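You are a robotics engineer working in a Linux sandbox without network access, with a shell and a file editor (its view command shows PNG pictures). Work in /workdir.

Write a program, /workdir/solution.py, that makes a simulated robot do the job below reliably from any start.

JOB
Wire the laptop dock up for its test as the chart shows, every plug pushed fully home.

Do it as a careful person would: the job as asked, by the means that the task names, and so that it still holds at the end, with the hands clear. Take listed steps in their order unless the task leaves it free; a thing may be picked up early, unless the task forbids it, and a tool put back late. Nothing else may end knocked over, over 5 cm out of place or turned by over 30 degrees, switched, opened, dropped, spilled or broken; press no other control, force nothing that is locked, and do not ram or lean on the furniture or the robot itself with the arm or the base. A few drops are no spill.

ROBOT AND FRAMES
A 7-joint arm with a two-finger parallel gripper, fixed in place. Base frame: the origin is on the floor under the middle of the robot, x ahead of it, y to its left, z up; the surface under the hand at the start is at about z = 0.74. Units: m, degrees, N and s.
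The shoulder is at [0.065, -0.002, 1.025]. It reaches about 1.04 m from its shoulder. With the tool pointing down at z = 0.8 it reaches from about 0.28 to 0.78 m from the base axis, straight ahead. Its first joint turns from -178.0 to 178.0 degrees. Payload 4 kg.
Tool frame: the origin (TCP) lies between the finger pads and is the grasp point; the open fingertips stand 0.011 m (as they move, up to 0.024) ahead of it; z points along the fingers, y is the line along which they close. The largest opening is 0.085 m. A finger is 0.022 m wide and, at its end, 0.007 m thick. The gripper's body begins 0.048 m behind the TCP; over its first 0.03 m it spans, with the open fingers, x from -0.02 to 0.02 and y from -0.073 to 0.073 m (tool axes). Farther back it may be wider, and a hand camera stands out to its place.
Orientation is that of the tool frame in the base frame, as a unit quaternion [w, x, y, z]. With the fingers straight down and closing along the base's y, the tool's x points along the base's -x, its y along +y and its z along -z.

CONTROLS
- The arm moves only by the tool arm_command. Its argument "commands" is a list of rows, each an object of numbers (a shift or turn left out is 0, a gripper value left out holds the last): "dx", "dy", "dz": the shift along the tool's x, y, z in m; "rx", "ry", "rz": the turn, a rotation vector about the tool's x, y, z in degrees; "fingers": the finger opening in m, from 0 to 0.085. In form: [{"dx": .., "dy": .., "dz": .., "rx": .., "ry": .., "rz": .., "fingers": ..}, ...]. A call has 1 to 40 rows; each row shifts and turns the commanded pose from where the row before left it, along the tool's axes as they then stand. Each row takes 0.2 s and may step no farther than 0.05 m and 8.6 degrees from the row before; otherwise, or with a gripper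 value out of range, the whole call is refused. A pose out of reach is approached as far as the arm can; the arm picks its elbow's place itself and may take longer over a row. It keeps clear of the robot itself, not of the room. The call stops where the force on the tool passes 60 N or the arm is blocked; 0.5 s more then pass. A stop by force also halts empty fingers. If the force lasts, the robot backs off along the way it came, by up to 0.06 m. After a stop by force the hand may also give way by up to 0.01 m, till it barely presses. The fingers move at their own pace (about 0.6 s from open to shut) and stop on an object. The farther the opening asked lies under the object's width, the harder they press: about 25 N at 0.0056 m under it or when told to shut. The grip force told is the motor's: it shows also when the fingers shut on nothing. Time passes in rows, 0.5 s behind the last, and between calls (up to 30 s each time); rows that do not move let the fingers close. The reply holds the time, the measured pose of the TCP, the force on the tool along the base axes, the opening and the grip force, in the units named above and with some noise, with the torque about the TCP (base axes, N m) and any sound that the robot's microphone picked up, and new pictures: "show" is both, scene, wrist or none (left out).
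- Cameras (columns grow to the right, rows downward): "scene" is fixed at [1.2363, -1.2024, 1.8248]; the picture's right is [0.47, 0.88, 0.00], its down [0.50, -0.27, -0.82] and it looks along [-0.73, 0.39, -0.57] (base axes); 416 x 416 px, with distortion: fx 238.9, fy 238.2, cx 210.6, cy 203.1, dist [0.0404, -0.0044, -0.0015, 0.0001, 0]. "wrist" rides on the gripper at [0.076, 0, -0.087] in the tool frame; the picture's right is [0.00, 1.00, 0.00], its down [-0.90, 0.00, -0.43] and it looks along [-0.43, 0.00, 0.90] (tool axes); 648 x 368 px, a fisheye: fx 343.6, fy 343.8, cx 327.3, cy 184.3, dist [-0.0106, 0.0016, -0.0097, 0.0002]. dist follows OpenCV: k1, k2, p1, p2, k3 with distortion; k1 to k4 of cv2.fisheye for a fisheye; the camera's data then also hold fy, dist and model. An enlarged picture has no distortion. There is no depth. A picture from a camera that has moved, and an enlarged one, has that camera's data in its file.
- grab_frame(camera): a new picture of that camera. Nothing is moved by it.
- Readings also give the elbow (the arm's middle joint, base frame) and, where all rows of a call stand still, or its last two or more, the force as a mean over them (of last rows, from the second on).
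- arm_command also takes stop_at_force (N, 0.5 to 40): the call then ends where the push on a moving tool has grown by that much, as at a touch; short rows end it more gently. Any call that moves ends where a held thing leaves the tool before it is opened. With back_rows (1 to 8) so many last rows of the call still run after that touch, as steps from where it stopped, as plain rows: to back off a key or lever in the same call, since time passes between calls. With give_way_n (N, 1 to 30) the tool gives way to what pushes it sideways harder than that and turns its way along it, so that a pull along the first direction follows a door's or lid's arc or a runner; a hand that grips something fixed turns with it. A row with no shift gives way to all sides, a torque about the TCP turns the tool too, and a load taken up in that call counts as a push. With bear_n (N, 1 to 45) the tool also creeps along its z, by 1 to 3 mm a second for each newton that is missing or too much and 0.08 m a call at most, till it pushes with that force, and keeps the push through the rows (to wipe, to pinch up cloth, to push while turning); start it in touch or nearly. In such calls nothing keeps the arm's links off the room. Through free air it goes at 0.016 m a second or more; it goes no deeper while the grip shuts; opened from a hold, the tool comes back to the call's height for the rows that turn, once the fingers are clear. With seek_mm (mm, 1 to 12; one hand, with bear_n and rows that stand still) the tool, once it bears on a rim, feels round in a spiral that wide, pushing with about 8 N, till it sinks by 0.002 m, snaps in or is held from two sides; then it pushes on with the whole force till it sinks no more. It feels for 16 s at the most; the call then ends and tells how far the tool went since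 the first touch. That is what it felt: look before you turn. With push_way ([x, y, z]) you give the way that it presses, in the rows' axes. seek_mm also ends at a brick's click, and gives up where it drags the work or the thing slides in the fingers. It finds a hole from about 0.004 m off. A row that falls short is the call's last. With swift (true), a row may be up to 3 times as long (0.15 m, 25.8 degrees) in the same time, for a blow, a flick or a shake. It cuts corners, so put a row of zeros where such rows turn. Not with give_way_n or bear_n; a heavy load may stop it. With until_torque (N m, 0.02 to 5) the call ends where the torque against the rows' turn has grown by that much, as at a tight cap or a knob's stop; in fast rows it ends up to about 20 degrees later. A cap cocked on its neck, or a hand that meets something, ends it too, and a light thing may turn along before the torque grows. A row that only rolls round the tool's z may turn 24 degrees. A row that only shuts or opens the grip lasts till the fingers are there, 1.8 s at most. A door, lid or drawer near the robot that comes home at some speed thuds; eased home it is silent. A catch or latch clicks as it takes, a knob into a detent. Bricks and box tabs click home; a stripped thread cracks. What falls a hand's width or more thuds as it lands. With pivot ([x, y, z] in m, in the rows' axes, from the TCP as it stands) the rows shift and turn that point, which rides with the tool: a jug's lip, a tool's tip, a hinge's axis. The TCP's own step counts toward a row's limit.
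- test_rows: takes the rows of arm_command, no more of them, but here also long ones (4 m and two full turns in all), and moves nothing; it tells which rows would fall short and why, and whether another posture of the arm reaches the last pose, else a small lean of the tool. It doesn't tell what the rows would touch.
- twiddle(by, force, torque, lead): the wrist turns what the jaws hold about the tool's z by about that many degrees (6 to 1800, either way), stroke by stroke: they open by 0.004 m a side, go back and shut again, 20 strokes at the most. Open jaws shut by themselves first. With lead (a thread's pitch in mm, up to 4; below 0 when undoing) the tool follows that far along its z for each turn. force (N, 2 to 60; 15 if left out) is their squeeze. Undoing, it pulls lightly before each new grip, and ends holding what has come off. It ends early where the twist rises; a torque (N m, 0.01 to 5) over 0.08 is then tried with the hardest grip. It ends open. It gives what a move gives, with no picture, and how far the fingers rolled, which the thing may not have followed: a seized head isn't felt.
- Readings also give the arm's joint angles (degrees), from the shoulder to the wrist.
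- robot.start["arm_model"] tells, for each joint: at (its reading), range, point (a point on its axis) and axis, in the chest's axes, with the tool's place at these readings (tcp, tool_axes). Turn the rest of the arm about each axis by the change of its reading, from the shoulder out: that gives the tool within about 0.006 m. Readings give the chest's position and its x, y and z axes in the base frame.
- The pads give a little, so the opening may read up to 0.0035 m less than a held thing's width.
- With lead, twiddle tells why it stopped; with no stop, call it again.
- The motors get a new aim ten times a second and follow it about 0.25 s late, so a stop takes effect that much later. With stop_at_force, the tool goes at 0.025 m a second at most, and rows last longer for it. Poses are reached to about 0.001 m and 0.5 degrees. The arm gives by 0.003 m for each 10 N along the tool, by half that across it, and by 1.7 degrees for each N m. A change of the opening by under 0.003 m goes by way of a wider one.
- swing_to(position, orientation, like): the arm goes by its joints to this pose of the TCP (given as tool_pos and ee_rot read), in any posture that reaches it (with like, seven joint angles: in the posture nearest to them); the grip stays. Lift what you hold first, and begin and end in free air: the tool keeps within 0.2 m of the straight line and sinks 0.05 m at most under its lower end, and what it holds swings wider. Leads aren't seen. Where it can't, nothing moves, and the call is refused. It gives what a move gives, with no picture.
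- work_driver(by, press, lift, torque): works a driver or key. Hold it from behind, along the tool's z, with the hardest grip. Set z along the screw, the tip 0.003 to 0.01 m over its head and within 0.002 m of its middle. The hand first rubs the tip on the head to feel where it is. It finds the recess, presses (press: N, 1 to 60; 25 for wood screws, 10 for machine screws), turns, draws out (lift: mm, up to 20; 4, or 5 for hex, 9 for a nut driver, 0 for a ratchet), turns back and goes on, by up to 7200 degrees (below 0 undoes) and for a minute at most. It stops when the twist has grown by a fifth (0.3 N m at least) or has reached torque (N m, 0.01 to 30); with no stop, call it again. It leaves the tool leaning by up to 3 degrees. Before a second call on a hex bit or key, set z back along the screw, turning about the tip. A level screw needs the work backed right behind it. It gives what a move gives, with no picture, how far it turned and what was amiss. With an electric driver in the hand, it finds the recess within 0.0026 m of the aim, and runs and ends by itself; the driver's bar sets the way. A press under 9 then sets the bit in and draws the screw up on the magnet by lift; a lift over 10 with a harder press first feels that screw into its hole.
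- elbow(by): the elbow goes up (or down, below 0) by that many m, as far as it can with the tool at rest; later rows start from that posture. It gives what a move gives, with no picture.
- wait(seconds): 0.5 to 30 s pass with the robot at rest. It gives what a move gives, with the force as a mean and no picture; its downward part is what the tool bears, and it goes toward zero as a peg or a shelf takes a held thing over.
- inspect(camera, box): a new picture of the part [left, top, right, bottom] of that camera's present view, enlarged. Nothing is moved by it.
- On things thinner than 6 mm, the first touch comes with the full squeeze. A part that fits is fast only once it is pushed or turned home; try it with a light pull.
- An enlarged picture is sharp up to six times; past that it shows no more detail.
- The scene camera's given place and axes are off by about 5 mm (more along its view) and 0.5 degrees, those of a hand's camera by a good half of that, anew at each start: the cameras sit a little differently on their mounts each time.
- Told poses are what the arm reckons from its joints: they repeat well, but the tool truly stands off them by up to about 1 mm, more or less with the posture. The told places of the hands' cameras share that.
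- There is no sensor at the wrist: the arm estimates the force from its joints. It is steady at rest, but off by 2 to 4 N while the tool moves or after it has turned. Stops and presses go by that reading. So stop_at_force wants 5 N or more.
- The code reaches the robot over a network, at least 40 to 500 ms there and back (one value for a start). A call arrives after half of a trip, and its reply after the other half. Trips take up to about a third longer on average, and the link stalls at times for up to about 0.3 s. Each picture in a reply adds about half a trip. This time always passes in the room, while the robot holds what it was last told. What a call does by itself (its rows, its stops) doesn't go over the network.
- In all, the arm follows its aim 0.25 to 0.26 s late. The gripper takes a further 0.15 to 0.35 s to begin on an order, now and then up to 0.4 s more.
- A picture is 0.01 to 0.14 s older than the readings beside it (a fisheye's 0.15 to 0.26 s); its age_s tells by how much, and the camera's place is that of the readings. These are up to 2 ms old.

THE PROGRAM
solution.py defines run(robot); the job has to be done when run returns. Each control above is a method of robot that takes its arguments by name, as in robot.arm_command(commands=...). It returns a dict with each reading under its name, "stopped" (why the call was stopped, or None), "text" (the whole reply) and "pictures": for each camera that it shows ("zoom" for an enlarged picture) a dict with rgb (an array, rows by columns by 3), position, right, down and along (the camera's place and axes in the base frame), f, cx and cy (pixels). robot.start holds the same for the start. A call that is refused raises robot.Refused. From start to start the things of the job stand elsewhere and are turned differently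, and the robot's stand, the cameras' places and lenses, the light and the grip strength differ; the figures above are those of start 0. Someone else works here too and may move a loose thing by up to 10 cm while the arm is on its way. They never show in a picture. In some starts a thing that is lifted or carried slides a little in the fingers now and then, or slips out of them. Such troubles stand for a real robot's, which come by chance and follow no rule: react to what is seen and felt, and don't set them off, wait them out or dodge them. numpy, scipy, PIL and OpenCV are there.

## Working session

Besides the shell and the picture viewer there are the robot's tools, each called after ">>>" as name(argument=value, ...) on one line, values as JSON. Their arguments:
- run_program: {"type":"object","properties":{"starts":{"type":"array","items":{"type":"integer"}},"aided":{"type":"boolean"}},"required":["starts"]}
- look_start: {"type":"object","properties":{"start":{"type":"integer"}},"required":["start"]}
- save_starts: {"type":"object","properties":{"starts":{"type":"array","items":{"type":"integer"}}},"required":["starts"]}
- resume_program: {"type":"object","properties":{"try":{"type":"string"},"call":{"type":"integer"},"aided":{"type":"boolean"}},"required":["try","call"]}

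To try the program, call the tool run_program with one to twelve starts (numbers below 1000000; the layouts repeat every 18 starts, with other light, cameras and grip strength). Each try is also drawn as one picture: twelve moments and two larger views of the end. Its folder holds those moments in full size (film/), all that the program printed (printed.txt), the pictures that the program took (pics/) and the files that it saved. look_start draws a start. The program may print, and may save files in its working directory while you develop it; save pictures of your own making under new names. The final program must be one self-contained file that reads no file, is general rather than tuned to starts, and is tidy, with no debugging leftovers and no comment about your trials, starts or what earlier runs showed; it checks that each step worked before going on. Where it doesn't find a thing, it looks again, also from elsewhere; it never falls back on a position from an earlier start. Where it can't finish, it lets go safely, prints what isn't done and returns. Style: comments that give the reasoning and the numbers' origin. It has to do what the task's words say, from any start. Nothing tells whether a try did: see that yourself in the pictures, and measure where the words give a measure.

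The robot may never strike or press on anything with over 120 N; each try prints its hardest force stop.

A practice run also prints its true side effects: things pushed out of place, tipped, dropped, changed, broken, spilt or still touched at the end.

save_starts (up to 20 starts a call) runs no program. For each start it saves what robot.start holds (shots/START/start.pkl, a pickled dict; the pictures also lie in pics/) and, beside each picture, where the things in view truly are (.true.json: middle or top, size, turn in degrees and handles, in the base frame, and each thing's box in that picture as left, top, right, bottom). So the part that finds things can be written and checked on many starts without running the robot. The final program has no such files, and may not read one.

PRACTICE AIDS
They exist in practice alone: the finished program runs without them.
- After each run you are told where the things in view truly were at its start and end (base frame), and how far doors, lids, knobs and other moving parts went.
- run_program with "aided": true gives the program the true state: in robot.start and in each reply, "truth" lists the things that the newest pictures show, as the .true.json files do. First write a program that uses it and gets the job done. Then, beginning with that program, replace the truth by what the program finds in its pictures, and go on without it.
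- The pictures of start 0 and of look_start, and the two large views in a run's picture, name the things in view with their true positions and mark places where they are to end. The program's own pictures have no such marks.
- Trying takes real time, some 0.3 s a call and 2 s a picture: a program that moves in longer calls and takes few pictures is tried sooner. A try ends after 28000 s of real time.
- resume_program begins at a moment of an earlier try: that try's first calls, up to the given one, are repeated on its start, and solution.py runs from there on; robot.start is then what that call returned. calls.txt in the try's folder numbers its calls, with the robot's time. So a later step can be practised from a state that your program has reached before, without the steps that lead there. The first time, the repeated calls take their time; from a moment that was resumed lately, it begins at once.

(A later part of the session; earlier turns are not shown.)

>>> run_program(starts=[15,16,21,22,23,25,28,29,30,32,35,36], aided=true)

```text
start 15: the program ran to its end; ended at 588 s after 275 calls; force stops 0; side effects: none; picture: runs/011_start15/film.png
truly, at the start (base frame, m): yellow network lead middle [0.364, 0.365, 0.743]; yellow network plug middle [0.343, 0.44, 0.746], turned -13.0 degrees; yellow network plug middle [0.416, 0.423, 0.746], turned -13.0 degrees; black video lead middle [0.307, 0.364, 0.742]; black video plug middle [0.29, 0.536, 0.745], turned -48.0 degrees; black video plug middle [0.477, 0.331, 0.745], turned -48.0 degrees; blue data lead middle [0.515, 0.217, 0.743]; blue data plug middle [0.547, 0.293, 0.745], turned -57.0 degrees; blue data plug middle [0.597, 0.215, 0.745], turned -57.0 degrees; red power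 lead middle [0.497, 0.087, 0.735]; red power plug middle [0.469, 0.264, 0.745], turned -46.0 degrees; red power plug middle [0.674, 0.054, 0.745], turned -46.0 degrees; blue banded hard disk middle [0.753, -0.084, 0.796], turned -45.0 degrees; red banded hard disk middle [0.783, -0.114, 0.796], turned -45.0 degrees; grooved wall middle [0.733, -0.207, 0.771], turned -45.0 degrees; yellow banded hard disk middle [0.812, -0.144, 0.796], turned -45.0 degrees
truly, at the end (base frame, m): yellow network lead middle [0.403, 0.392, 0.776]; yellow network plug middle [0.425, 0.466, 0.782], turned -45.0 degrees; yellow network plug middle [0.478, 0.413, 0.782], turned -45.0 degrees; black video lead middle [0.338, 0.403, 0.757]; black video plug middle [0.311, 0.573, 0.782], turned -45.0 degrees; black video plug middle [0.507, 0.377, 0.782], turned -45.0 degrees; blue data lead middle [0.557, 0.231, 0.777]; blue data plug middle [0.572, 0.312, 0.782], turned -45.0 degrees; blue data plug middle [0.638, 0.246, 0.782], turned -45.0 degrees; red power lead middle [0.57, 0.169, 0.757]; red power plug middle [0.54, 0.345, 0.782], turned -45.0 degrees; red power plug middle [0.747, 0.137, 0.782], turned -45.0 degrees; wiring chart middle [0.68, 0.51, 0.915], turned -52.0 degrees
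[fault] dock NET ('miss', 0, 0.003)
[fault] switch 2 ('miss', 0, -0.005)
[fault] dock DATA ('miss', 0.004, 0)
[fault] disk DATA ('miss', 0, 0.004)
[fault] dock VIDEO ('miss', 0, -0.003)
[fault] monitor VIDEO ('miss', 0, 0.008)
[fault] dock POWER ('miss', 0.003, 0)
[fault] supply 19 V ('miss', 0, 0.006)
All eight plugs are home.

start 16: the program ran to its end; ended at 645 s after 295 calls; force stops 0; side effects: none; picture: runs/011_start16/film.png
truly, at the start (base frame, m): yellow network lead middle [0.301, 0.356, 0.743]; yellow network plug middle [0.287, 0.432, 0.746], turned -18.0 degrees; yellow network plug middle [0.358, 0.408, 0.746], turned -18.0 degrees; black video lead middle [0.236, 0.364, 0.742]; black video plug middle [0.196, 0.532, 0.745], turned -40.0 degrees; black video plug middle [0.409, 0.354, 0.745], turned -40.0 degrees; blue data lead middle [0.434, 0.135, 0.743]; blue data plug middle [0.409, 0.213, 0.745], turned -17.0 degrees; blue data plug middle [0.498, 0.187, 0.745], turned -17.0 degrees; red power lead middle [0.385, 0.138, 0.736]; red power plug middle [0.35, 0.317, 0.746], turned -42.0 degrees; red power plug middle [0.561, 0.111, 0.745], turned -44.0 degrees; blue banded hard disk middle [0.682, -0.084, 0.796], turned -45.0 degrees; red banded hard disk middle [0.712, -0.114, 0.796], turned -45.0 degrees
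truly, at the end (base frame, m): yellow network lead middle [0.332, 0.391, 0.777]; yellow network plug middle [0.353, 0.465, 0.783], turned -45.0 degrees; yellow network plug middle [0.407, 0.413, 0.782], turned -45.0 degrees; black video lead middle [0.267, 0.403, 0.755]; black video plug middle [0.24, 0.573, 0.782], turned -45.0 degrees; black video plug middle [0.436, 0.377, 0.781], turned -45.0 degrees; blue data lead middle [0.486, 0.231, 0.779]; blue data plug middle [0.501, 0.312, 0.782], turned -45.0 degrees; blue data plug middle [0.567, 0.246, 0.782], turned -45.0 degrees; red power lead middle [0.498, 0.169, 0.757]; red power plug middle [0.469, 0.344, 0.781], turned -45.0 degrees; red power plug middle [0.676, 0.137, 0.782], turned -45.0 degrees; wiring chart middle [0.668, 0.467, 0.915], turned -44.0 degrees
[fault] dock DATA ('grip', 0, 0.002, 20)
[fault] disk DATA ('grip', 0, 0.002, -20)
disk DATA: the plug sits badly in the fingers.
[fault] dock NET ('grip', -0.008, 0, 0)
[fault] switch 2 ('grip', 0.007, 0, 0)
[fault] dock POWER ('grip', -0.012, 0.003, 15)
[fault] monitor VIDEO ('grip', 0.01, 0.003, -10)
monitor VIDEO: the plug sits badly in the fingers.
[fault] supply 19 V ('grip', 0.006, 0.004, -25)
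supply 19 V: the plug sits badly in the fingers.
[fault] dock VIDEO ('grip', -0.014, 0.002, 0)
All eight plugs are home.

start 21: the program ran to its end; ended at 1005 s after 513 calls; force stops 0; side effects: none; picture: runs/011_start21/film.png
truly, at the start (base frame, m): yellow network lead middle [0.329, 0.3, 0.747]; yellow network plug middle [0.326, 0.382, 0.746], turned -27.0 degrees; yellow network plug middle [0.407, 0.33, 0.749], turned -43.0 degrees; black video lead middle [0.28, 0.303, 0.742]; black video plug middle [0.224, 0.468, 0.745], turned -32.0 degrees; black video plug middle [0.453, 0.316, 0.745], turned -36.0 degrees; blue data lead middle [0.459, 0.119, 0.746]; blue data plug middle [0.465, 0.201, 0.745], turned -38.0 degrees; blue data plug middle [0.537, 0.146, 0.745], turned -37.0 degrees; red power lead middle [0.51, 0.095, 0.742]; red power plug middle [0.484, 0.274, 0.745], turned -46.0 degrees; red power plug middle [0.688, 0.062, 0.745], turned -46.0 degrees; blue banded hard disk middle [0.718, -0.12, 0.796], turned -45.0 degrees; red banded hard disk middle [0.747, -0.149, 0.796], turned -45.0 degrees; grooved wall middle [0.698, -0.243, 0.771], turned -45.0 degrees; grooved wall middle [0.654, -0.286, 0.771], turned -45.0 degrees
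truly, at the end (base frame, m): yellow network lead middle [0.368, 0.356, 0.781]; yellow network plug middle [0.39, 0.431, 0.782], turned -45.0 degrees; yellow network plug middle [0.443, 0.378, 0.782], turned -45.0 degrees; black video lead middle [0.301, 0.369, 0.757]; black video plug middle [0.276, 0.538, 0.782], turned -45.0 degrees; black video plug middle [0.471, 0.342, 0.782], turned -47.0 degrees; blue data lead middle [0.521, 0.195, 0.778]; blue data plug middle [0.537, 0.277, 0.782], turned -45.0 degrees; blue data plug middle [0.603, 0.211, 0.782], turned -45.0 degrees; red power lead middle [0.541, 0.124, 0.751]; red power plug middle [0.506, 0.303, 0.767], turned -42.0 degrees; red power plug middle [0.711, 0.102, 0.782], turned -45.0 degrees; wiring chart middle [0.689, 0.464, 0.915], turned -45.0 degrees
[fault] dock NET ('pull', 0.003)
[fault] monitor VIDEO ('pull', 0.003)
[fault] dock DATA ('pull', 0.002)
[fault] supply 19 V ('pull', 0.002)
[fault] dock POWER ('pull', 0.005)
dock POWER: the plug is not where it seemed to be.
dock POWER: the plug is not where it seemed to be.
dock POWER: a finger met something beside the plug.
dock POWER: the hand cannot get at the plug.
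dock POWER: the hand cannot get at the plug.
dock POWER: the hand cannot get at the plug.
dock POWER: the hand cannot get at the plug.
dock POWER: the hand cannot get at the plug.
dock POWER: the hand cannot get at the plug.
dock POWER: the hand cannot get at the plug.
dock POWER: the hand cannot get at the plug.
dock POWER: the hand cannot get at the plug.
dock POWER: the hand cannot get at the plug.
dock POWER: the hand cannot get at the plug.
dock POWER: the hand cannot get at the plug.
dock POWER: the hand cannot get at the plug.
dock POWER: the hand cannot get at the plug.
dock POWER: the hand cannot get at the plug.
dock POWER: the hand cannot get at the plug.
dock POWER: the hand cannot get at the plug.
dock POWER: the hand cannot get at the plug.
dock POWER: the hand cannot get at the plug.
dock POWER: the hand cannot get at the plug.
dock POWER: the hand cannot get at the plug.
Not done: dock POWER

start 22: the program ran to its end; ended at 440 s after 215 calls; force stops 0; side effects: none; picture: runs/011_start22/film.png
truly, at the start (base frame, m): yellow network lead middle [0.332, 0.401, 0.743]; yellow network plug middle [0.348, 0.477, 0.746], turned -40.0 degrees; yellow network plug middle [0.405, 0.429, 0.746], turned -40.0 degrees; black video lead middle [0.23, 0.373, 0.742]; black video plug middle [0.253, 0.544, 0.745], turned -61.0 degrees; black video plug middle [0.387, 0.302, 0.745], turned -60.0 degrees; blue data plug middle [0.433, 0.267, 0.745], turned -37.0 degrees; blue data plug middle [0.507, 0.211, 0.745], turned -37.0 degrees; red power lead middle [0.391, 0.17, 0.731]; red power plug middle [0.374, 0.347, 0.746], turned -50.0 degrees; blue port board middle [0.011, 0.692, 0.758], turned -45.0 degrees; charging board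 middle [0.07, 0.752, 0.76], turned -45.0 degrees
truly, at the end (base frame, m): yellow network lead middle [0.368, 0.427, 0.776]; yellow network plug middle [0.389, 0.501, 0.782], turned -45.0 degrees; yellow network plug middle [0.443, 0.448, 0.782], turned -45.0 degrees; black video lead middle [0.304, 0.441, 0.756]; black video plug middle [0.276, 0.608, 0.782], turned -45.0 degrees; black video plug middle [0.472, 0.412, 0.782], turned -45.0 degrees; blue data lead middle [0.522, 0.266, 0.778]; blue data plug middle [0.537, 0.347, 0.782], turned -45.0 degrees; blue data plug middle [0.603, 0.281, 0.782], turned -45.0 degrees; red power lead middle [0.535, 0.204, 0.757]; red power plug middle [0.504, 0.38, 0.782], turned -45.0 degrees; red power plug middle [0.712, 0.173, 0.782], turned -45.0 degrees; wiring chart middle [0.708, 0.475, 0.915], turned -37.0 degrees
All eight plugs are home.

start 23: the program ran to its end; ended at 1109 s after 484 calls; force stops 0; side effects: none; picture: runs/011_start23/film.png
truly, at the start (base frame, m): yellow network lead middle [0.124, 0.473, 0.743]; yellow network plug middle [0.087, 0.541, 0.746], turned -1.0 degrees; yellow network plug middle [0.162, 0.541, 0.746], turned -1.0 degrees; black video lead middle [0.032, 0.378, 0.742]; black video plug middle [-0.074, 0.515, 0.745], turned -15.0 degrees; black video plug middle [0.193, 0.441, 0.745], turned -15.0 degrees; blue data lead middle [0.291, 0.38, 0.746]; blue data plug middle [0.257, 0.456, 0.746], turned -10.0 degrees; blue data plug middle [0.349, 0.439, 0.746], turned -9.0 degrees; red power lead middle [0.369, 0.407, 0.742]; red power plug middle [0.238, 0.531, 0.745], turned -8.0 degrees; red power plug middle [0.528, 0.491, 0.745],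 turned -8.0 degrees; blue port board middle [-0.332, 0.447, 0.758], turned 0.0 degrees; charging board middle [-0.332, 0.531, 0.76], turned 0.0 degrees; wiring chart middle [0.173, 0.783, 0.915], turned -6.0 degrees; pink parts rest middle [-0.38, 0.483, 0.747], turned 0.0 degrees
truly, at the end (base frame, m): yellow network lead middle [0.109, 0.512, 0.776]; yellow network plug middle [0.071, 0.58, 0.782], turned 0.0 degrees; yellow network plug middle [0.146, 0.58, 0.782], turned 0.0 degrees; black video lead middle [0.053, 0.474, 0.756]; black video plug middle [-0.085, 0.575, 0.782], turned 0.0 degrees; black video plug middle [0.192, 0.575, 0.782], turned 0.0 degrees; blue data lead middle [0.331, 0.507, 0.778]; blue data plug middle [0.284, 0.575, 0.782], turned 0.0 degrees; blue data plug middle [0.377, 0.575, 0.782], turned 0.0 degrees; red power lead middle [0.385, 0.472, 0.757]; red power plug middle [0.238, 0.575, 0.782], turned 0.0 degrees; red power plug middle [0.531, 0.575, 0.782], turned 0.0 degrees; wiring chart middle [0.173, 0.783, 0.915], turned -6.0 degrees
[fault] dock NET ('front',)
dock NET: the plug has slipped out of the fingers.
[fault] dock DATA ('front',)
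dock DATA: the plug has slipped out of the fingers.
[fault] switch 2 ('front',)
switch 2: the plug has slipped out of the fingers.
[fault] monitor VIDEO ('front',)
monitor VIDEO: the plug has slipped out of the fingers.
[fault] dock VIDEO ('front',)
dock VIDEO: the plug has slipped out of the fingers.
[fault] disk DATA ('front',)
disk DATA: the plug has slipped out of the fingers.
[fault] supply 19 V ('front',)
supply 19 V: the plug has slipped out of the fingers.
[fault] dock POWER ('front',)
dock POWER: the plug has slipped out of the fingers.
All eight plugs are home.

start 25: the program ran to its end; ended at 601 s after 317 calls; force stops 0; side effects: none; picture: runs/011_start25/film.png
truly, at the start (base frame, m): yellow network lead middle [0.368, 0.337, 0.743]; yellow network plug middle [0.367, 0.415, 0.746], turned -28.0 degrees; yellow network plug middle [0.434, 0.38, 0.746], turned -28.0 degrees; black video lead middle [0.27, 0.358, 0.742]; black video plug middle [0.284, 0.53, 0.745], turned -58.0 degrees; black video plug middle [0.431, 0.295, 0.745], turned -58.0 degrees; blue data plug middle [0.534, 0.238, 0.745], turned -33.0 degrees; blue data plug middle [0.612, 0.187, 0.745], turned -33.0 degrees; red power lead middle [0.543, 0.131, 0.742]; red power plug middle [0.534, 0.311, 0.745], turned -52.0 degrees; red power plug middle [0.716, 0.082, 0.745], turned -52.0 degrees; blue port board middle [0.046, 0.657, 0.758], turned -45.0 degrees; charging board middle [0.105, 0.716, 0.76], turned -45.0 degrees; pink parts rest middle [0.037, 0.716, 0.747], turned -45.0 degrees; laptop ram board middle [-0.012, 0.712, 0.756], turned -45.0 degrees
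truly, at the end (base frame, m): yellow network lead middle [0.403, 0.391, 0.775]; yellow network plug middle [0.425, 0.466, 0.782], turned -45.0 degrees; yellow network plug middle [0.478, 0.413, 0.782], turned -45.0 degrees; black video lead middle [0.338, 0.403, 0.756]; black video plug middle [0.311, 0.573, 0.782], turned -45.0 degrees; black video plug middle [0.507, 0.377, 0.782], turned -45.0 degrees; blue data lead middle [0.557, 0.231, 0.777]; blue data plug middle [0.572, 0.312, 0.782], turned -45.0 degrees; blue data plug middle [0.638, 0.246, 0.782], turned -45.0 degrees; red power lead middle [0.57, 0.169, 0.757]; red power plug middle [0.54, 0.345, 0.782], turned -45.0 degrees; red power plug middle [0.747, 0.137, 0.782], turned -45.0 degrees; wiring chart middle [0.665, 0.503, 0.915], turned -47.0 degrees
[fault] dock NET ('throw', 0, -0.04, 0, 60)
dock NET: the plug has slipped out of the fingers.
[fault] dock VIDEO ('throw', 0, 0, 0, 65)
dock VIDEO: the plug has slipped out of the fingers.
[fault] monitor VIDEO ('throw', 0, -0.05, 0, -65)
monitor VIDEO: the plug has slipped out of the fingers.
[fault] dock POWER ('throw', 0, -0.08, 0, 65)
dock POWER: the plug has slipped out of the fingers.
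[fault] dock DATA ('throw', 0, -0.03, 0, -60)
dock DATA: the plug has slipped out of the fingers.
[fault] supply 19 V ('throw', 0, -0.04, 0, -65)
supply 19 V: the plug has slipped out of the fingers.
All eight plugs are home.

start 28: the program ran to its end; ended at 977 s after 483 calls; force stops 0; side effects: none; picture: runs/011_start28/film.png
truly, at the start (base frame, m): yellow network lead middle [0.28, 0.381, 0.743]; yellow network plug middle [0.307, 0.454, 0.746], turned -49.0 degrees; yellow network plug middle [0.357, 0.398, 0.746], turned -48.0 degrees; black video lead middle [0.217, 0.369, 0.737]; black video plug middle [0.193, 0.54, 0.745], turned -46.0 degrees; black video plug middle [0.387, 0.342, 0.745], turned -46.0 degrees; blue data lead middle [0.495, 0.203, 0.743]; blue data plug middle [0.526, 0.28, 0.745], turned -56.0 degrees; blue data plug middle [0.578, 0.203, 0.745], turned -56.0 degrees; red power lead middle [0.444, 0.121, 0.732]; red power plug middle [0.391, 0.292, 0.746], turned -39.0 degrees; red power plug middle [0.621, 0.111, 0.745], turned -38.0 degrees; blue banded hard disk middle [0.718, -0.049, 0.796], turned -45.0 degrees; red banded hard disk middle [0.747, -0.078, 0.796], turned -45.0 degrees; yellow banded hard disk middle [0.777, -0.108, 0.796], turned -45.0 degrees; grooved wall middle [0.698, -0.172, 0.771], turned -45.0 degrees
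truly, at the end (base frame, m): yellow network lead middle [0.368, 0.427, 0.775]; yellow network plug middle [0.39, 0.501, 0.782], turned -45.0 degrees; yellow network plug middle [0.443, 0.448, 0.782], turned -45.0 degrees; black video lead middle [0.307, 0.436, 0.755]; black video plug middle [0.276, 0.608, 0.782], turned -45.0 degrees; black video plug middle [0.472, 0.412, 0.782], turned -45.0 degrees; blue data lead middle [0.522, 0.266, 0.777]; blue data plug middle [0.537, 0.347, 0.782], turned -45.0 degrees; blue data plug middle [0.603, 0.281, 0.782], turned -45.0 degrees; red power lead middle [0.536, 0.2, 0.75]; red power plug middle [0.504, 0.38, 0.782], turned -45.0 degrees; red power plug middle [0.652, 0.192, 0.747], turned 16.0 degrees; wiring chart middle [0.586, 0.6, 0.915], turned -44.0 degrees
dock VIDEO: the arm fell short (stopped in row 7: the held thing left the tool; the commanded pose is now the measured one).
[fault] monitor VIDEO ('throw', 0.03, 0, -100, 0)
monitor VIDEO: the plug has slipped out of the fingers.
[fault] dock POWER ('throw', 0.03, 0, 80, 0)
dock POWER: the plug has slipped out of the fingers.
supply 19 V: the fingers did not shut on the plug alone.
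[fault] dock VIDEO ('throw', -0.03, -0.03, -90, 0)
dock VIDEO: the plug has slipped out of the fingers.
dock POWER: the fingers did not shut on the plug alone.
supply 19 V: the fingers did not shut on the plug alone.
dock POWER: the fingers did not shut on the plug alone.
supply 19 V: the fingers did not shut on the plug alone.
dock POWER: the fingers did not shut on the plug alone.
supply 19 V: the fingers did not shut on the plug alone.
[fault] supply 19 V ('throw', -0.03, 0, 110, 0)
supply 19 V: the plug has slipped out of the fingers.
supply 19 V: a finger met something beside the plug.
supply 19 V: the hand cannot get at the plug.
supply 19 V: the hand cannot get at the plug.
supply 19 V: a finger met something beside the plug.
supply 19 V: the hand cannot get at the plug.
supply 19 V: the hand cannot get at the plug.
supply 19 V: a finger met something beside the plug.
supply 19 V: the hand cannot get at the plug.
supply 19 V: the hand cannot get at the plug.
supply 19 V: a finger met something beside the plug.
supply 19 V: the hand cannot get at the plug.
supply 19 V: the hand cannot get at the plug.
supply 19 V: a finger met something beside the plug.
Not done: supply 19 V

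start 29: the program ran to its end; ended at 429 s after 226 calls; force stops 0; side effects: none; picture: runs/011_start29/film.png
truly, at the start (base frame, m): yellow network lead middle [0.263, 0.251, 0.745]; yellow network plug middle [0.292, 0.323, 0.746], turned -51.0 degrees; yellow network plug middle [0.34, 0.265, 0.747], turned -52.0 degrees; black video lead middle [0.237, 0.311, 0.743]; black video plug middle [0.209, 0.482, 0.745], turned -44.0 degrees; black video plug middle [0.408, 0.289, 0.745], turned -44.0 degrees; blue data lead middle [0.431, 0.074, 0.743]; blue data plug middle [0.416, 0.154, 0.745], turned -25.0 degrees; blue data plug middle [0.5, 0.119, 0.745], turned -23.0 degrees; red power lead middle [0.442, 0.046, 0.742]; red power plug middle [0.44, 0.226, 0.745], turned -50.0 degrees; red power plug middle [0.613, -0.009, 0.745], turned -54.0 degrees; blue port board middle [-0.025, 0.586, 0.758], turned -45.0 degrees; charging board middle [0.035, 0.646, 0.76], turned -45.0 degrees
truly, at the end (base frame, m): yellow network lead middle [0.333, 0.32, 0.775]; yellow network plug middle [0.354, 0.395, 0.782], turned -45.0 degrees; yellow network plug middle [0.407, 0.342, 0.782], turned -45.0 degrees; black video lead middle [0.268, 0.353, 0.768]; black video plug middle [0.24, 0.502, 0.782], turned -45.0 degrees; black video plug middle [0.436, 0.306, 0.782], turned -45.0 degrees; blue data lead middle [0.486, 0.16, 0.775]; blue data plug middle [0.501, 0.241, 0.782], turned -45.0 degrees; blue data plug middle [0.567, 0.175, 0.782], turned -45.0 degrees; red power lead middle [0.519, 0.099, 0.769]; red power plug middle [0.469, 0.274, 0.782], turned -45.0 degrees; red power plug middle [0.676, 0.067, 0.782], turned -45.0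 degrees; wiring chart middle [0.643, 0.417, 0.915], turned -43.0 degrees
All eight plugs are home.

start 30: the program ran to its end; ended at 862 s after 351 calls; force stops 0; side effects: none; picture: runs/011_start30/film.png
truly, at the start (base frame, m): yellow network lead middle [0.327, 0.243, 0.743]; yellow network plug middle [0.303, 0.317, 0.746], turned -11.0 degrees; yellow network plug middle [0.377, 0.303, 0.746], turned -11.0 degrees; black video lead middle [0.219, 0.254, 0.742]; black video plug middle [0.24, 0.425, 0.745], turned -60.0 degrees; black video plug middle [0.378, 0.185, 0.745], turned -60.0 degrees; blue data lead middle [0.495, 0.093, 0.743]; blue data plug middle [0.51, 0.174, 0.745], turned -45.0 degrees; red power lead middle [0.46, -0.044, 0.731]; red power plug middle [0.38, 0.118, 0.746], turned -29.0 degrees; red power plug middle [0.637, -0.024, 0.745], turned -29.0 degrees; wiring chart middle [0.701, 0.335, 0.915], turned -38.0 degrees
truly, at the end (base frame, m): yellow network lead middle [0.368, 0.285, 0.775]; yellow network plug middle [0.39, 0.36, 0.782], turned -45.0 degrees; yellow network plug middle [0.443, 0.307, 0.782], turned -45.0 degrees; black video lead middle [0.302, 0.298, 0.756]; black video plug middle [0.276, 0.467, 0.782], turned -45.0 degrees; black video plug middle [0.472, 0.271, 0.782], turned -45.0 degrees; blue data lead middle [0.521, 0.124, 0.779]; blue data plug middle [0.537, 0.206, 0.783], turned -45.0 degrees; blue data plug middle [0.603, 0.14, 0.782], turned -45.0 degrees; red power lead middle [0.535, 0.063, 0.757]; red power plug middle [0.504, 0.238, 0.782], turned -45.0 degrees; red power plug middle [0.711, 0.031, 0.782], turned -45.0 degrees; wiring chart middle [0.701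, 0.335, 0.915], turned -38.0 degrees
[fault] dock NET ('moved', 0.03, 0)
[fault] switch 2 ('front',)
switch 2: the plug has slipped out of the fingers.
[fault] dock DATA ('moved', 0, -0.08)
dock DATA: the plug is not where it seemed to be.
[fault] dock VIDEO ('moved', -0.09, 0)
dock VIDEO: the plug is not where it seemed to be.
[fault] switch 2 ('front',)
switch 2: the plug has slipped out of the fingers.
[fault] dock POWER ('moved', 0.02, 0.03)
dock DATA: the arm fell short (stopped in row 1: the held thing left the tool; the commanded pose is now the measured one).
[fault] disk DATA ('front',)
disk DATA: the plug has slipped out of the fingers.
[fault] disk DATA ('lift',)
disk DATA: the plug has slipped out of the fingers.
disk DATA: the fingers did not shut on the plug alone.
All eight plugs are home.

start 32: the program ran to its end; ended at 592 s after 281 calls; force stops 0; side effects: none; picture: runs/011_start32/film.png
truly, at the start (base frame, m): yellow network lead middle [0.349, 0.463, 0.743]; yellow network plug middle [0.358, 0.54, 0.746], turned -35.0 degrees; yellow network plug middle [0.419, 0.497, 0.746], turned -35.0 degrees; black video lead middle [0.29, 0.438, 0.742]; black video plug middle [0.266, 0.609, 0.745], turned -45.0 degrees; black video plug middle [0.461, 0.412, 0.745], turned -45.0 degrees; blue data lead middle [0.523, 0.278, 0.743]; blue data plug middle [0.532, 0.36, 0.745], turned -40.0 degrees; blue data plug middle [0.603, 0.3, 0.745], turned -40.0 degrees; red power lead middle [0.497, 0.209, 0.742]; red power plug middle [0.508, 0.389, 0.745], turned -58.0 degrees; red power plug middle [0.663, 0.14, 0.745], turned -58.0 degrees; blue banded hard disk middle [0.753, -0.013, 0.796], turned -45.0 degrees;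 red banded hard disk middle [0.783, -0.043, 0.796], turned -45.0 degrees; grooved wall middle [0.689, -0.18, 0.771], turned -45.0 degrees; yellow banded hard disk middle [0.812, -0.073, 0.796], turned -45.0 degrees
truly, at the end (base frame, m): yellow network lead middle [0.403, 0.462, 0.776]; yellow network plug middle [0.425, 0.537, 0.782], turned -45.0 degrees; yellow network plug middle [0.478, 0.484, 0.782], turned -45.0 degrees; black video lead middle [0.337, 0.474, 0.757]; black video plug middle [0.311, 0.644, 0.782], turned -45.0 degrees; black video plug middle [0.507, 0.447, 0.782], turned -45.0 degrees; blue data lead middle [0.557, 0.301, 0.777]; blue data plug middle [0.572, 0.382, 0.782], turned -45.0 degrees; blue data plug middle [0.638, 0.317, 0.782], turned -45.0 degrees; red power lead middle [0.571, 0.239, 0.757]; red power plug middle [0.54, 0.415, 0.782], turned -45.0 degrees; red power plug middle [0.747, 0.208, 0.782], turned -45.0 degrees; wiring chart middle [0.661, 0.57, 0.915], turned -40.0 degrees
[fault] dock POWER ('front',)
dock POWER: the plug has slipped out of the fingers.
[fault] dock VIDEO ('front',)
dock VIDEO: the plug has slipped out of the fingers.
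[fault] dock POWER ('front',)
dock POWER: the plug has slipped out of the fingers.
[fault] dock VIDEO ('front',)
dock VIDEO: the plug has slipped out of the fingers.
All eight plugs are home.

start 35: the program ran to its end; ended at 660 s after 333 calls; force stops 0; side effects: none; picture: runs/011_start35/film.png
truly, at the start (base frame, m): yellow network lead middle [0.298, 0.279, 0.743]; yellow network plug middle [0.34, 0.345, 0.746], turned -61.0 degrees; yellow network plug middle [0.376, 0.279, 0.746], turned -61.0 degrees; black video lead middle [0.178, 0.245, 0.734]; black video plug middle [0.167, 0.416, 0.745], turned -50.0 degrees; black video plug middle [0.345, 0.204, 0.745], turned -49.0 degrees; blue data lead middle [0.432, 0.098, 0.743]; blue data plug middle [0.455, 0.177, 0.745], turned -50.0 degrees; blue data plug middle [0.515, 0.105, 0.745], turned -50.0 degrees; red power lead middle [0.454, 0.055, 0.742]; red power plug middle [0.44, 0.234, 0.745], turned -50.0 degrees; red power plug middle [0.628, 0.009, 0.745], turned -50.0 degrees; blue banded hard disk middle [0.682, -0.155, 0.796], turned -45.0 degrees; red banded hard disk middle [0.712, -0.185, 0.796], turned -45.0 degrees; grooved wall middle [0.663, -0.278, 0.771], turned -45.0 degrees; yellow banded hard disk middle [0.742, -0.214, 0.796], turned -45.0 degrees
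truly, at the end (base frame, m): yellow network lead middle [0.332, 0.321, 0.776]; yellow network plug middle [0.354, 0.395, 0.782], turned -45.0 degrees; yellow network plug middle [0.407, 0.342, 0.782], turned -45.0 degrees; black video lead middle [0.266, 0.333, 0.757]; black video plug middle [0.24, 0.502, 0.782], turned -45.0 degrees; black video plug middle [0.436, 0.306, 0.782], turned -46.0 degrees; blue data lead middle [0.486, 0.16, 0.777]; blue data plug middle [0.501, 0.241, 0.782], turned -45.0 degrees; blue data plug middle [0.567, 0.175, 0.782], turned -45.0 degrees; red power lead middle [0.5, 0.097, 0.757]; red power plug middle [0.469, 0.274, 0.782], turned -45.0 degrees; red power plug middle [0.676, 0.067, 0.782], turned -45.0 degrees; wiring chart middle [0.667, 0.408, 0.915], turned -47.0 degrees
[fault] dock NET ('throw', -0.03, -0.05, -50, 0)
dock NET: the plug has slipped out of the fingers.
[fault] dock VIDEO ('throw', -0.09, 0.05, 0, 0)
dock VIDEO: the plug has slipped out of the fingers.
[fault] dock DATA ('throw', 0.06, 0, 40, 0)
dock DATA: the plug has slipped out of the fingers.
[fault] dock POWER ('throw', 0.09, -0.03, 0, 0)
dock POWER: the plug has slipped out of the fingers.
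All eight plugs are home.

start 36: the program ran to its end; ended at 1298 s after 513 calls; force stops 0; side effects: none; picture: runs/011_start36/film.png
truly, at the start (base frame, m): yellow network lead middle [0.117, 0.416, 0.743]; yellow network plug middle [0.079, 0.484, 0.746], turned 0.0 degrees; yellow network plug middle [0.154, 0.485, 0.746], turned 1.0 degrees; black video lead middle [0.056, 0.356, 0.736]; black video plug middle [-0.059, 0.484, 0.745], turned -11.0 degrees; black video plug middle [0.214, 0.43, 0.746], turned -12.0 degrees; blue data lead middle [0.419, 0.469, 0.743]; blue data plug middle [0.348, 0.511, 0.745], turned 25.0 degrees; red power lead middle [0.308, 0.382, 0.742]; red power plug middle [0.218, 0.539, 0.745], turned -25.0 degrees; blue port board middle [-0.332, 0.447, 0.758], turned 0.0 degrees; charging board middle [-0.332, 0.531, 0.76], turned 0.0 degrees; pink parts rest middle [-0.38, 0.483, 0.747], turned 0.0 degrees; yellow clock cell middle [-0.382, 0.531, 0.757], turned 0.0 degrees; laptop ram board middle [-0.412, 0.445, 0.756], turned 0.0 degrees; wifi module middle [-0.43, 0.531, 0.756], turned 0.0 degrees
truly, at the end (base frame, m): yellow network lead middle [0.109, 0.512, 0.776]; yellow network plug middle [0.071, 0.58, 0.782], turned 0.0 degrees; yellow network plug middle [0.146, 0.58, 0.782], turned 0.0 degrees; black video lead middle [0.053, 0.474, 0.756]; black video plug middle [-0.085, 0.575, 0.782], turned 0.0 degrees; black video plug middle [0.192, 0.575, 0.782], turned 0.0 degrees; blue data lead middle [0.331, 0.507, 0.777]; blue data plug middle [0.284, 0.575, 0.782], turned 0.0 degrees; blue data plug middle [0.377, 0.575, 0.782], turned 0.0 degrees; red power lead middle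 [0.383, 0.473, 0.757]; red power plug middle [0.238, 0.575, 0.782], turned 0.0 degrees; red power plug middle [0.531, 0.575, 0.782], turned 0.0 degrees; wiring chart middle [0.177, 0.779, 0.915], turned 2.0 degrees
[fault] dock NET ('lift',)
dock NET: the plug has slipped out of the fingers.
[fault] dock DATA ('lift',)
dock DATA: the plug has slipped out of the fingers.
[fault] switch 2 ('lift',)
switch 2: the plug has slipped out of the fingers.
[fault] monitor VIDEO ('lift',)
monitor VIDEO: the plug has slipped out of the fingers.
[fault] dock POWER ('lift',)
dock POWER: the plug has slipped out of the fingers.
[fault] disk DATA ('lift',)
disk DATA: the plug has slipped out of the fingers.
[fault] supply 19 V ('lift',)
supply 19 V: the plug has slipped out of the fingers.
[fault] dock VIDEO ('lift',)
dock VIDEO: the plug has slipped out of the fingers.
All eight plugs are home.
```

```bash
cd /workdir && wc -l src/*.py && cat src/1_head.py src/2_*.py src/3_*.py
```

```text
   67 src/1_head.py
  125 src/2_geom.py
  123 src/3_view.py
  217 src/4_arm.py
  145 src/5_bench.py
  217 src/6_plugs.py
  139 src/7_survey.py
  105 src/8_grips.py
  344 src/9_job.py
 1482 total
"""Wire the laptop dock as its chart shows.

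The hand camera finds the row of devices, is calibrated on the row's sockets and
reads the chart. Then, plug by plug: look the bench over, choose a plug that lies
free, fit its shape to close pictures, pick it up, measure it in the fingers, line
it up with its socket and push it home. At the end every seat is looked at again.

Units are m, degrees and N. The row's frame has x to the right along the devices,
y into them and z up; its origin is on the bench under the middle of the dock's
face. A plug's frame has y toward its tip and z toward its white label; its origin
is the middle of the body's front, which meets the socket's mouth when it is home.
"""
from collections import Counter, namedtuple
from functools import lru_cache
from itertools import chain, product

import cv2
import numpy as np
from numpy.lib.stride_tricks import sliding_window_view
from scipy import ndimage
from scipy.optimize import least_squares
from scipy.spatial.transform import Rotation

UP = np.array([0.0, 0.0, 1.0])
BENCH_Z = 0.74  # from the task; measured anew on the sockets

# The equipment's sizes, measured in enlarged pictures. A plug is a box with rounded
# edges, a metal tip ahead, a conical boot behind and a label half as wide as itself.
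Kind = namedtuple("Kind", "colour use width height body tip hole")
NETWORK = Kind("yellow", "network", 0.015, 0.013, 0.026, 0.013, (0.0129, 0.0091))
VIDEO = Kind("black", "video", 0.020, 0.011, 0.032, 0.009, (0.0151, 0.0057))
POWER = Kind("red", "power", 0.011, 0.011, 0.032, 0.009, (0.0067, 0.0067))
DATA = Kind("blue", "data", 0.016, 0.010, 0.032, 0.009, (0.0132, 0.0057))
KINDS = (NETWORK, DATA, VIDEO, POWER)
ROUNDING = 0.0015
BOOT_LENGTH, BOOT_RADII, LEAD_RADIUS = 0.009, (0.0040, 0.0028), 0.002
LABEL_SPAN, LABEL_RISE = (-0.016, -0.006), 0.0002

Socket = namedtuple("Socket", "name kind x")
SOCKETS = (
    Socket("monitor VIDEO", VIDEO, -0.300),
    Socket("switch 1", NETWORK, -0.196), Socket("switch 2", NETWORK, -0.144),
    Socket("dock NET", NETWORK, -0.069), Socket("dock VIDEO", VIDEO, -0.023),
    Socket("dock POWER", POWER, 0.023), Socket("dock DATA", DATA, 0.069),
    Socket("disk DATA", DATA, 0.162),
    Socket("supply 12 V", POWER, 0.260), Socket("supply 19 V", POWER, 0.316),
)
SOCKET_HEIGHT = 0.0418
# What stands on the bench, as boxes (least and most x, y, z in the row's frame):
# the low devices, the power supply, the monitor's screen and the chart.
FIXTURES = np.array([
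    [[-0.362, 0.0, -0.1], [0.215, 0.08, 0.072]],
    [[0.225, 0.0, -0.1], [0.350, 0.08, 0.092]],
    [[-0.362, 0.035, -0.1], [-0.236, 0.08, 0.170]],
    [[-0.300, 0.095, -0.1], [0.300, 0.30, 0.360]],
])
MAT = np.array([[-0.41, -0.245], [0.41, 0.0]])  # the bench in front of the devices
# The robot's own camera mast and its head, as boxes in the base frame, from scene pictures.
MAST = np.array([[[-0.085, 0.15, 0.74], [-0.035, 0.20, 1.55]],
                 [[-0.070, 0.07, 1.47], [0.045, 0.29, 1.59]]])
OPEN = 0.085


class Trouble(Exception):
    """A step did not work; the text says which."""


# ---------------------------------------------------------------- geometry

def turn(rotvec_deg):
    return Rotation.from_rotvec(rotvec_deg, degrees=True).as_matrix()


def rotvec(matrix):
    return Rotation.from_matrix(matrix).as_rotvec(degrees=True)


def unit(v):
    return v / (np.linalg.norm(v, axis=-1, keepdims=True) + 1e-12)


def level(heading):
    """The level unit vector with that heading."""
    return np.array([np.cos(np.radians(heading)), np.sin(np.radians(heading)), 0.0])


def heading_of(v):
    return np.degrees(np.arctan2(v[1], v[0]))


def wrap(angle):
    return (angle + 180.0) % 360.0 - 180.0


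class Pose:
    """A frame: its origin p and its axes, the columns of R."""

    def __init__(self, p, R):
        self.p, self.R = np.array(p, float), np.array(R, float)

    def __mul__(self, other):
        return Pose(self.p + self.R @ other.p, self.R @ other.R)

    def inverse(self):
        return Pose(-self.R.T @ self.p, self.R.T)

    def out(self, points):
        """Points given in this frame, in the frame round it."""
        return np.asarray(points) @ self.R.T + self.p

    def into(self, points):
        return (np.asarray(points) - self.p) @ self.R

    def shifted(self, by):
        return Pose(self.p + by, self.R)

    def toward(self, other, share):
        return Pose(self.p + share * (other.p - self.p),
                    self.R @ turn(share * rotvec(self.R.T @ other.R)))

    def gap(self, other):
        """Distance (m) and angle (degrees) to another pose."""
        return np.linalg.norm(other.p - self.p), np.linalg.norm(rotvec(self.R.T @ other.R))


def at_least(pose, height):
    return pose.shifted(max(0.0, height - pose.p[2]) * UP)


def tool_axes(heading, lean):
    """Fingers down and leaning toward the heading, the camera behind them."""
    ahead, s, c = level(heading), np.sin(np.radians(lean)), np.cos(np.radians(lean))
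    x, z = -ahead * c - UP * s, ahead * s - UP * c
    return np.column_stack([x, np.cross(z, x), z])


def lean_of(tool):
    return -np.degrees(np.arcsin(tool.R[2, 0]))


def tool_pose(reply):
    w, x, y, z = reply["ee_rot"]
    return Pose(reply["tool_pos"], Rotation.from_quat([x, y, z, w]).as_matrix())


def camera_pose(picture):
    axes = np.column_stack([picture["right"], picture["down"], picture["along"]])
    return Pose(picture["position"], Rotation.from_matrix(axes).as_matrix())


def upright(point, heading):
    """A level frame whose y has that heading."""
    return Pose(point, np.column_stack([level(heading - 90), level(heading), UP]))


def grid(box, step):
    """Points that fill a box, given as its least and its most corner."""
    lines = [np.linspace(a, b, int(np.ceil(abs(b - a) / step)) + 1) for a, b in zip(*box)]
    return np.stack(np.meshgrid(*lines), -1).reshape(-1, len(lines))


def box_distance(points, box):
    return np.linalg.norm(points - np.clip(points, box[0], box[1]), axis=-1)


def fingertip(opening):
    """How far the fingertips stand ahead of the TCP: 0.011 open, 0.024 nearly shut.

    They ride on a parallelogram of 57 mm links that is upright at an opening of 10 mm.
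    """
    return 0.0243 - 0.057 + np.sqrt(0.057 ** 2 - (opening / 2 - 0.005) ** 2)


def finger_boxes(opening):
    """Both pads, then the links behind them and the gripper's body, in the tool frame."""
    half, tip = opening / 2, fingertip(opening)
    parts = [(0.011, half, half + 0.0075, tip - 0.038, tip),
             (0.014, half + 0.005, half + 0.026, tip - 0.052, tip - 0.019),
             (0.020, half + 0.005, max(half + 0.032, 0.050), tip - 0.075, tip - 0.038)]
    boxes = [np.sort([[-x, side * inner, back], [x, side * outer, front]], axis=0)
             for x, inner, outer, back, front in parts for side in (1, -1)]
    return boxes + [np.array([[-0.020, -0.073, -0.078], [0.020, 0.073, -0.048]])]


@lru_cache(maxsize=64)
def hand_points(opening):
    """Points all over the hand, with generous boxes for its base and its camera."""
    base = [[-0.042, -0.055, -0.200], [0.042, 0.055, -0.078]]
    camera = [[0.048, -0.030, -0.135], [0.112, 0.030, -0.072]]
    return np.vstack([grid(box, 0.015) for box in finger_boxes(opening) + [base, camera]])


# ---------------------------------------------------------------- pictures

class View:
    """A picture of the hand camera, with its geometry and its colours."""

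    def __init__(self, picture, mount_error, white, opening, mount):
        self.told = camera_pose(picture)
        self.tool = self.told * mount.inverse()
        self.pose = self.told * mount_error
        self.opening = opening
        self.focal = np.array([picture["f"], picture.get("fy", picture["f"])])
        self.centre = np.array([picture["cx"], picture["cy"]])
        self.fisheye = np.array(picture["dist"]) if picture.get("model") == "fisheye" else None
        self.rgb = picture["rgb"].astype(np.float32) / np.float32(white)
        self._layers = {}

    def _bent(self, angle):
        return angle * np.polyval([*self.fisheye[::-1], 1.0], angle ** 2)

    def pixels(self, points):
        c = self.pose.into(points)
        if self.fisheye is None:
            return c[..., :2] / np.maximum(c[..., 2:], 1e-3) * self.focal + self.centre
        r = np.hypot(c[..., 0], c[..., 1]) + 1e-12
        angle = np.minimum(np.arctan2(r, c[..., 2]), 1.3)
        return c[..., :2] * (self._bent(angle) / r)[..., None] * self.focal + self.centre

    def rays(self, pixels):
        xy = (np.asarray(pixels, float) - self.centre) / self.focal
        if self.fisheye is not None:
            r = np.linalg.norm(xy, axis=-1, keepdims=True) + 1e-12
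            angles = np.linspace(0.0, 1.3, 1300)
            xy = xy / r * np.tan(np.interp(r, self._bent(angles), angles))
        return unit(np.concatenate([xy, np.ones_like(xy[..., :1])], -1)) @ self.pose.R.T

    def on_plane(self, pixels, point, normal=UP):
        rays = self.rays(pixels)
        return self.pose.p + rays * ((point - self.pose.p) @ normal / (rays @ normal))[..., None]

    def pixel_size(self, point):
        return np.linalg.norm(point - self.pose.p) / self.focal[0]

    def sample(self, image, points):
        """The image's values where these points (a list or a table) show; 0 outside."""
        uv = self.pixels(points).astype(np.float32)
        table = uv if uv.ndim == 3 else uv[None]
        values = cv2.remap(np.float32(image), table[..., 0], table[..., 1], cv2.INTER_LINEAR)
        return values if uv.ndim == 3 else values[0]

    def _layer(self, name, make):
        if name not in self._layers:
            self._layers[name] = np.float32(make())
        return self._layers[name]

    @property
    def smooth(self):
        return self._layer("smooth", lambda: cv2.GaussianBlur(self.rgb, (0, 0), 0.8))

    @property
    def log_light(self):
        """Log brightness, so that an edge is as strong in shade as in light."""
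        return self._layer("light", lambda: np.log(self.smooth.mean(2) + 10.0))

    @property
    def sharpness(self):
        """The step in log brightness from pixel to pixel, in the colour that shows it best."""
        return np.max([ndimage.gaussian_gradient_magnitude(channel, 1.4)
                       for channel in cv2.split(np.log(self.rgb + 10.0))], 0)

    @property
    def unhidden(self):
        """1 where the robot's own fingers are not in the way."""
        def make():
            mask = np.ones(self.rgb.shape[:2], np.uint8)
            for box in finger_boxes(self.opening):
                corners = self.pixels(self.tool.out(grid(box, 0.02)))
                cv2.fillConvexPoly(mask, cv2.convexHull(np.int32(corners)), 0)
            return cv2.erode(mask, np.ones((3, 3), np.uint8), iterations=int(self.focal[0] / 150))
        return self._layer("unhidden", make)

    def tint(self, colour):
        """A signal that is higher on this colour than on anything grey."""
        if colour == "black":  # also high on any strong colour, as against white
            return self._layer("tint black", lambda: -self.smooth.min(2))
        weights = {"yellow": (0.0, 1.0, -1.0), "blue": (0.0, -1.0, 1.0), "red": (1.0, -1.0, 0.0)}
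        return self._layer("tint " + colour, lambda: self.smooth @ np.float32(weights[colour]))

    def mask(self, colour):
        """1 where the picture has this colour."""
        def make():
            hue, saturation, value = cv2.split(cv2.cvtColor(self.smooth, cv2.COLOR_RGB2HSV))
            if colour in ("black", "white"):
                # Both are judged against the mat round them, which may lie in shade.
                small = cv2.resize(np.uint8(np.minimum(value, 255)), None, fx=0.125, fy=0.125,
                                   interpolation=cv2.INTER_AREA)
                size = int(np.clip(self.focal[0] / 32, 9, 41))
                around = ndimage.percentile_filter(small, 70, size=size)
                ratio = value / (cv2.resize(around, value.shape[::-1]) + 1.0)
                beyond = 0.80 - ratio if colour == "black" else ratio - 1.05
                return np.clip(beyond / 0.25, 0, 1) * (saturation < 0.4)
            middle, spread, least = HUES[colour]
            return (np.abs(wrap(hue - middle)) < spread) & (saturation > least) & (value > 18)
        return self._layer("mask " + colour, make)


# Hue, its spread and the least saturation of each colour, with the grey mat made neutral.
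# The bench's wooden edge has the hue of the yellow lead but is paler.
HUES = {"yellow": (47, 14, 0.55), "red": (0, 12, 0.50), "blue": (218, 18, 0.45),
        "teal": (178, 24, 0.45), "orange": (24, 11, 0.70)}


def blobs(mask, least):
    """The patches of a mask with at least so many pixels, each as a list of pixels."""
    mask = cv2.morphologyEx(np.uint8(mask), cv2.MORPH_CLOSE, np.ones((5, 5), np.uint8))
    count, labels, stats, _ = cv2.connectedComponentsWithStats(mask)
    return [np.argwhere(labels == k)[:, ::-1] for k in range(1, count) if stats[k, 4] >= least]


def peak_offset(before, at, after):
    """Where a parabola through three neighbouring samples peaks, in samples."""
    return np.clip((after - before) / np.maximum(2 * (2 * at - before - after), 1e-9), -1, 1)
```

```bash
cd /workdir && ls; ls runs; cat build.sh; cat lg.sh; cat dev_tail.py
```

```text
__pycache__
build.sh
dev.py
dev_tail.py
e1.py
e2.py
e3.py
e4.py
e5.py
e6.py
e7.py
e8.py
exp1.py
exp2.py
exp3.py
faults.py
lg.sh
lib0.py
meas.py
meas2.py
mkfaults.py
mont.py
pics
plan1.py
pv.py
runs
shots
sim.py
solution.py
src
st.py
start0
sub.py
t1.py
t10.py
t11.py
t12.py
t13.py
t14.py
t15.py
t16.py
t17.py
t18.py
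t2.py
t3.py
t4.py
t5.py
t6.py
t7.py
t8.py
t9.py
v
vw.py
002_start1
003_start0
004_start0
005_start0
005_start1
005_start2
005_start3
005_start4
005_start5
005_start6
005_start7
005_start8
006_start0
007_start11
007_start12
007_start14
007_start17
007_start18
007_start19
007_start9
008_start0
008_start17
008_start18
008_start9
009_start1
009_start10
009_start11
009_start12
009_start13
009_start2
009_start3
009_start4
009_start5
009_start6
009_start7
009_start8
010_start15
010_start16
010_start21
010_start22
010_start23
010_start25
010_start28
010_start29
010_start30
010_start32
010_start35
010_start36
011_start15
011_start16
011_start21
011_start22
011_start23
011_start25
011_start28
011_start29
011_start30
011_start32
011_start35
011_start36
#!/bin/bash
# build.sh [extra.py]: development build with the recorder
cd /workdir; cat src/[1-9]_*.py "$@" dev_tail.py > solution.py; python3 -m py_compile solution.py
#!/bin/bash
# compact log
sed -e 's/ee_rot: [^;]*; //; s/wrist_torque: [^;]*; //; s/joint angles: [^;]*//; s/; joints allow a turn[^;]*//; s/arm_command //; s/contact_force/F/; s/gripper_width/w/; s/finger_force/ff/; s/tool_pos: //; s/time_s/t/; s/; it has an f.*//' "$1/log.txt" | cut -c1-${2:-260}


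# ======== development recorder (not part of the final program)
import pickle as _pickle, traceback as _tb, time as _time
class _Rec:
    def __init__(self, robot):
        self._r = robot; self.start = robot.start; self.Refused = robot.Refused; self.n = 0
        self.log = open("log.txt", "w")
        _pickle.dump(robot.start, open("c000.pkl", "wb"))
    def __getattr__(self, name):
        def call(**k):
            try:
                r = getattr(self._r, name)(**k)
            except self.Refused as e:
                self.log.write(f"-- {name} REFUSED {e}\n"); raise
            self.n += 1
            if r.get("pictures"):
                _pickle.dump(r, open(f"c{self.n:03d}.pkl", "wb"))
            opt = {a: b for a, b in k.items() if a not in ("commands", "like", "orientation", "position")}
            t = "; ".join(l for l in r["text"].split("\n") if not l.startswith(("chest", "elbow")))
            self.log.write(f"{self.n} {name} rows={len(k.get('commands', []))} {opt} :: {t}\n"); self.log.flush()
            return r
        return call
_run = run
_REC = [None]
def dbg(*a):
    with np.printoptions(precision=4, suppress=True, linewidth=200):
        s = " ".join(str(round(float(x), 4)) if isinstance(x, (float, np.floating)) else str(x) for x in a)
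    if _REC[0] is None: print(s); return
    _REC[0].log.write(f"# [{_REC[0].n}] " + s + "\n"); _REC[0].log.flush()
def run(robot):
    _REC[0] = _Rec(robot); t0 = _time.time()
    try:
        _run(_REC[0])
    finally:
        dbg("real seconds", _time.time() - t0, "cpu", _time.process_time())
```

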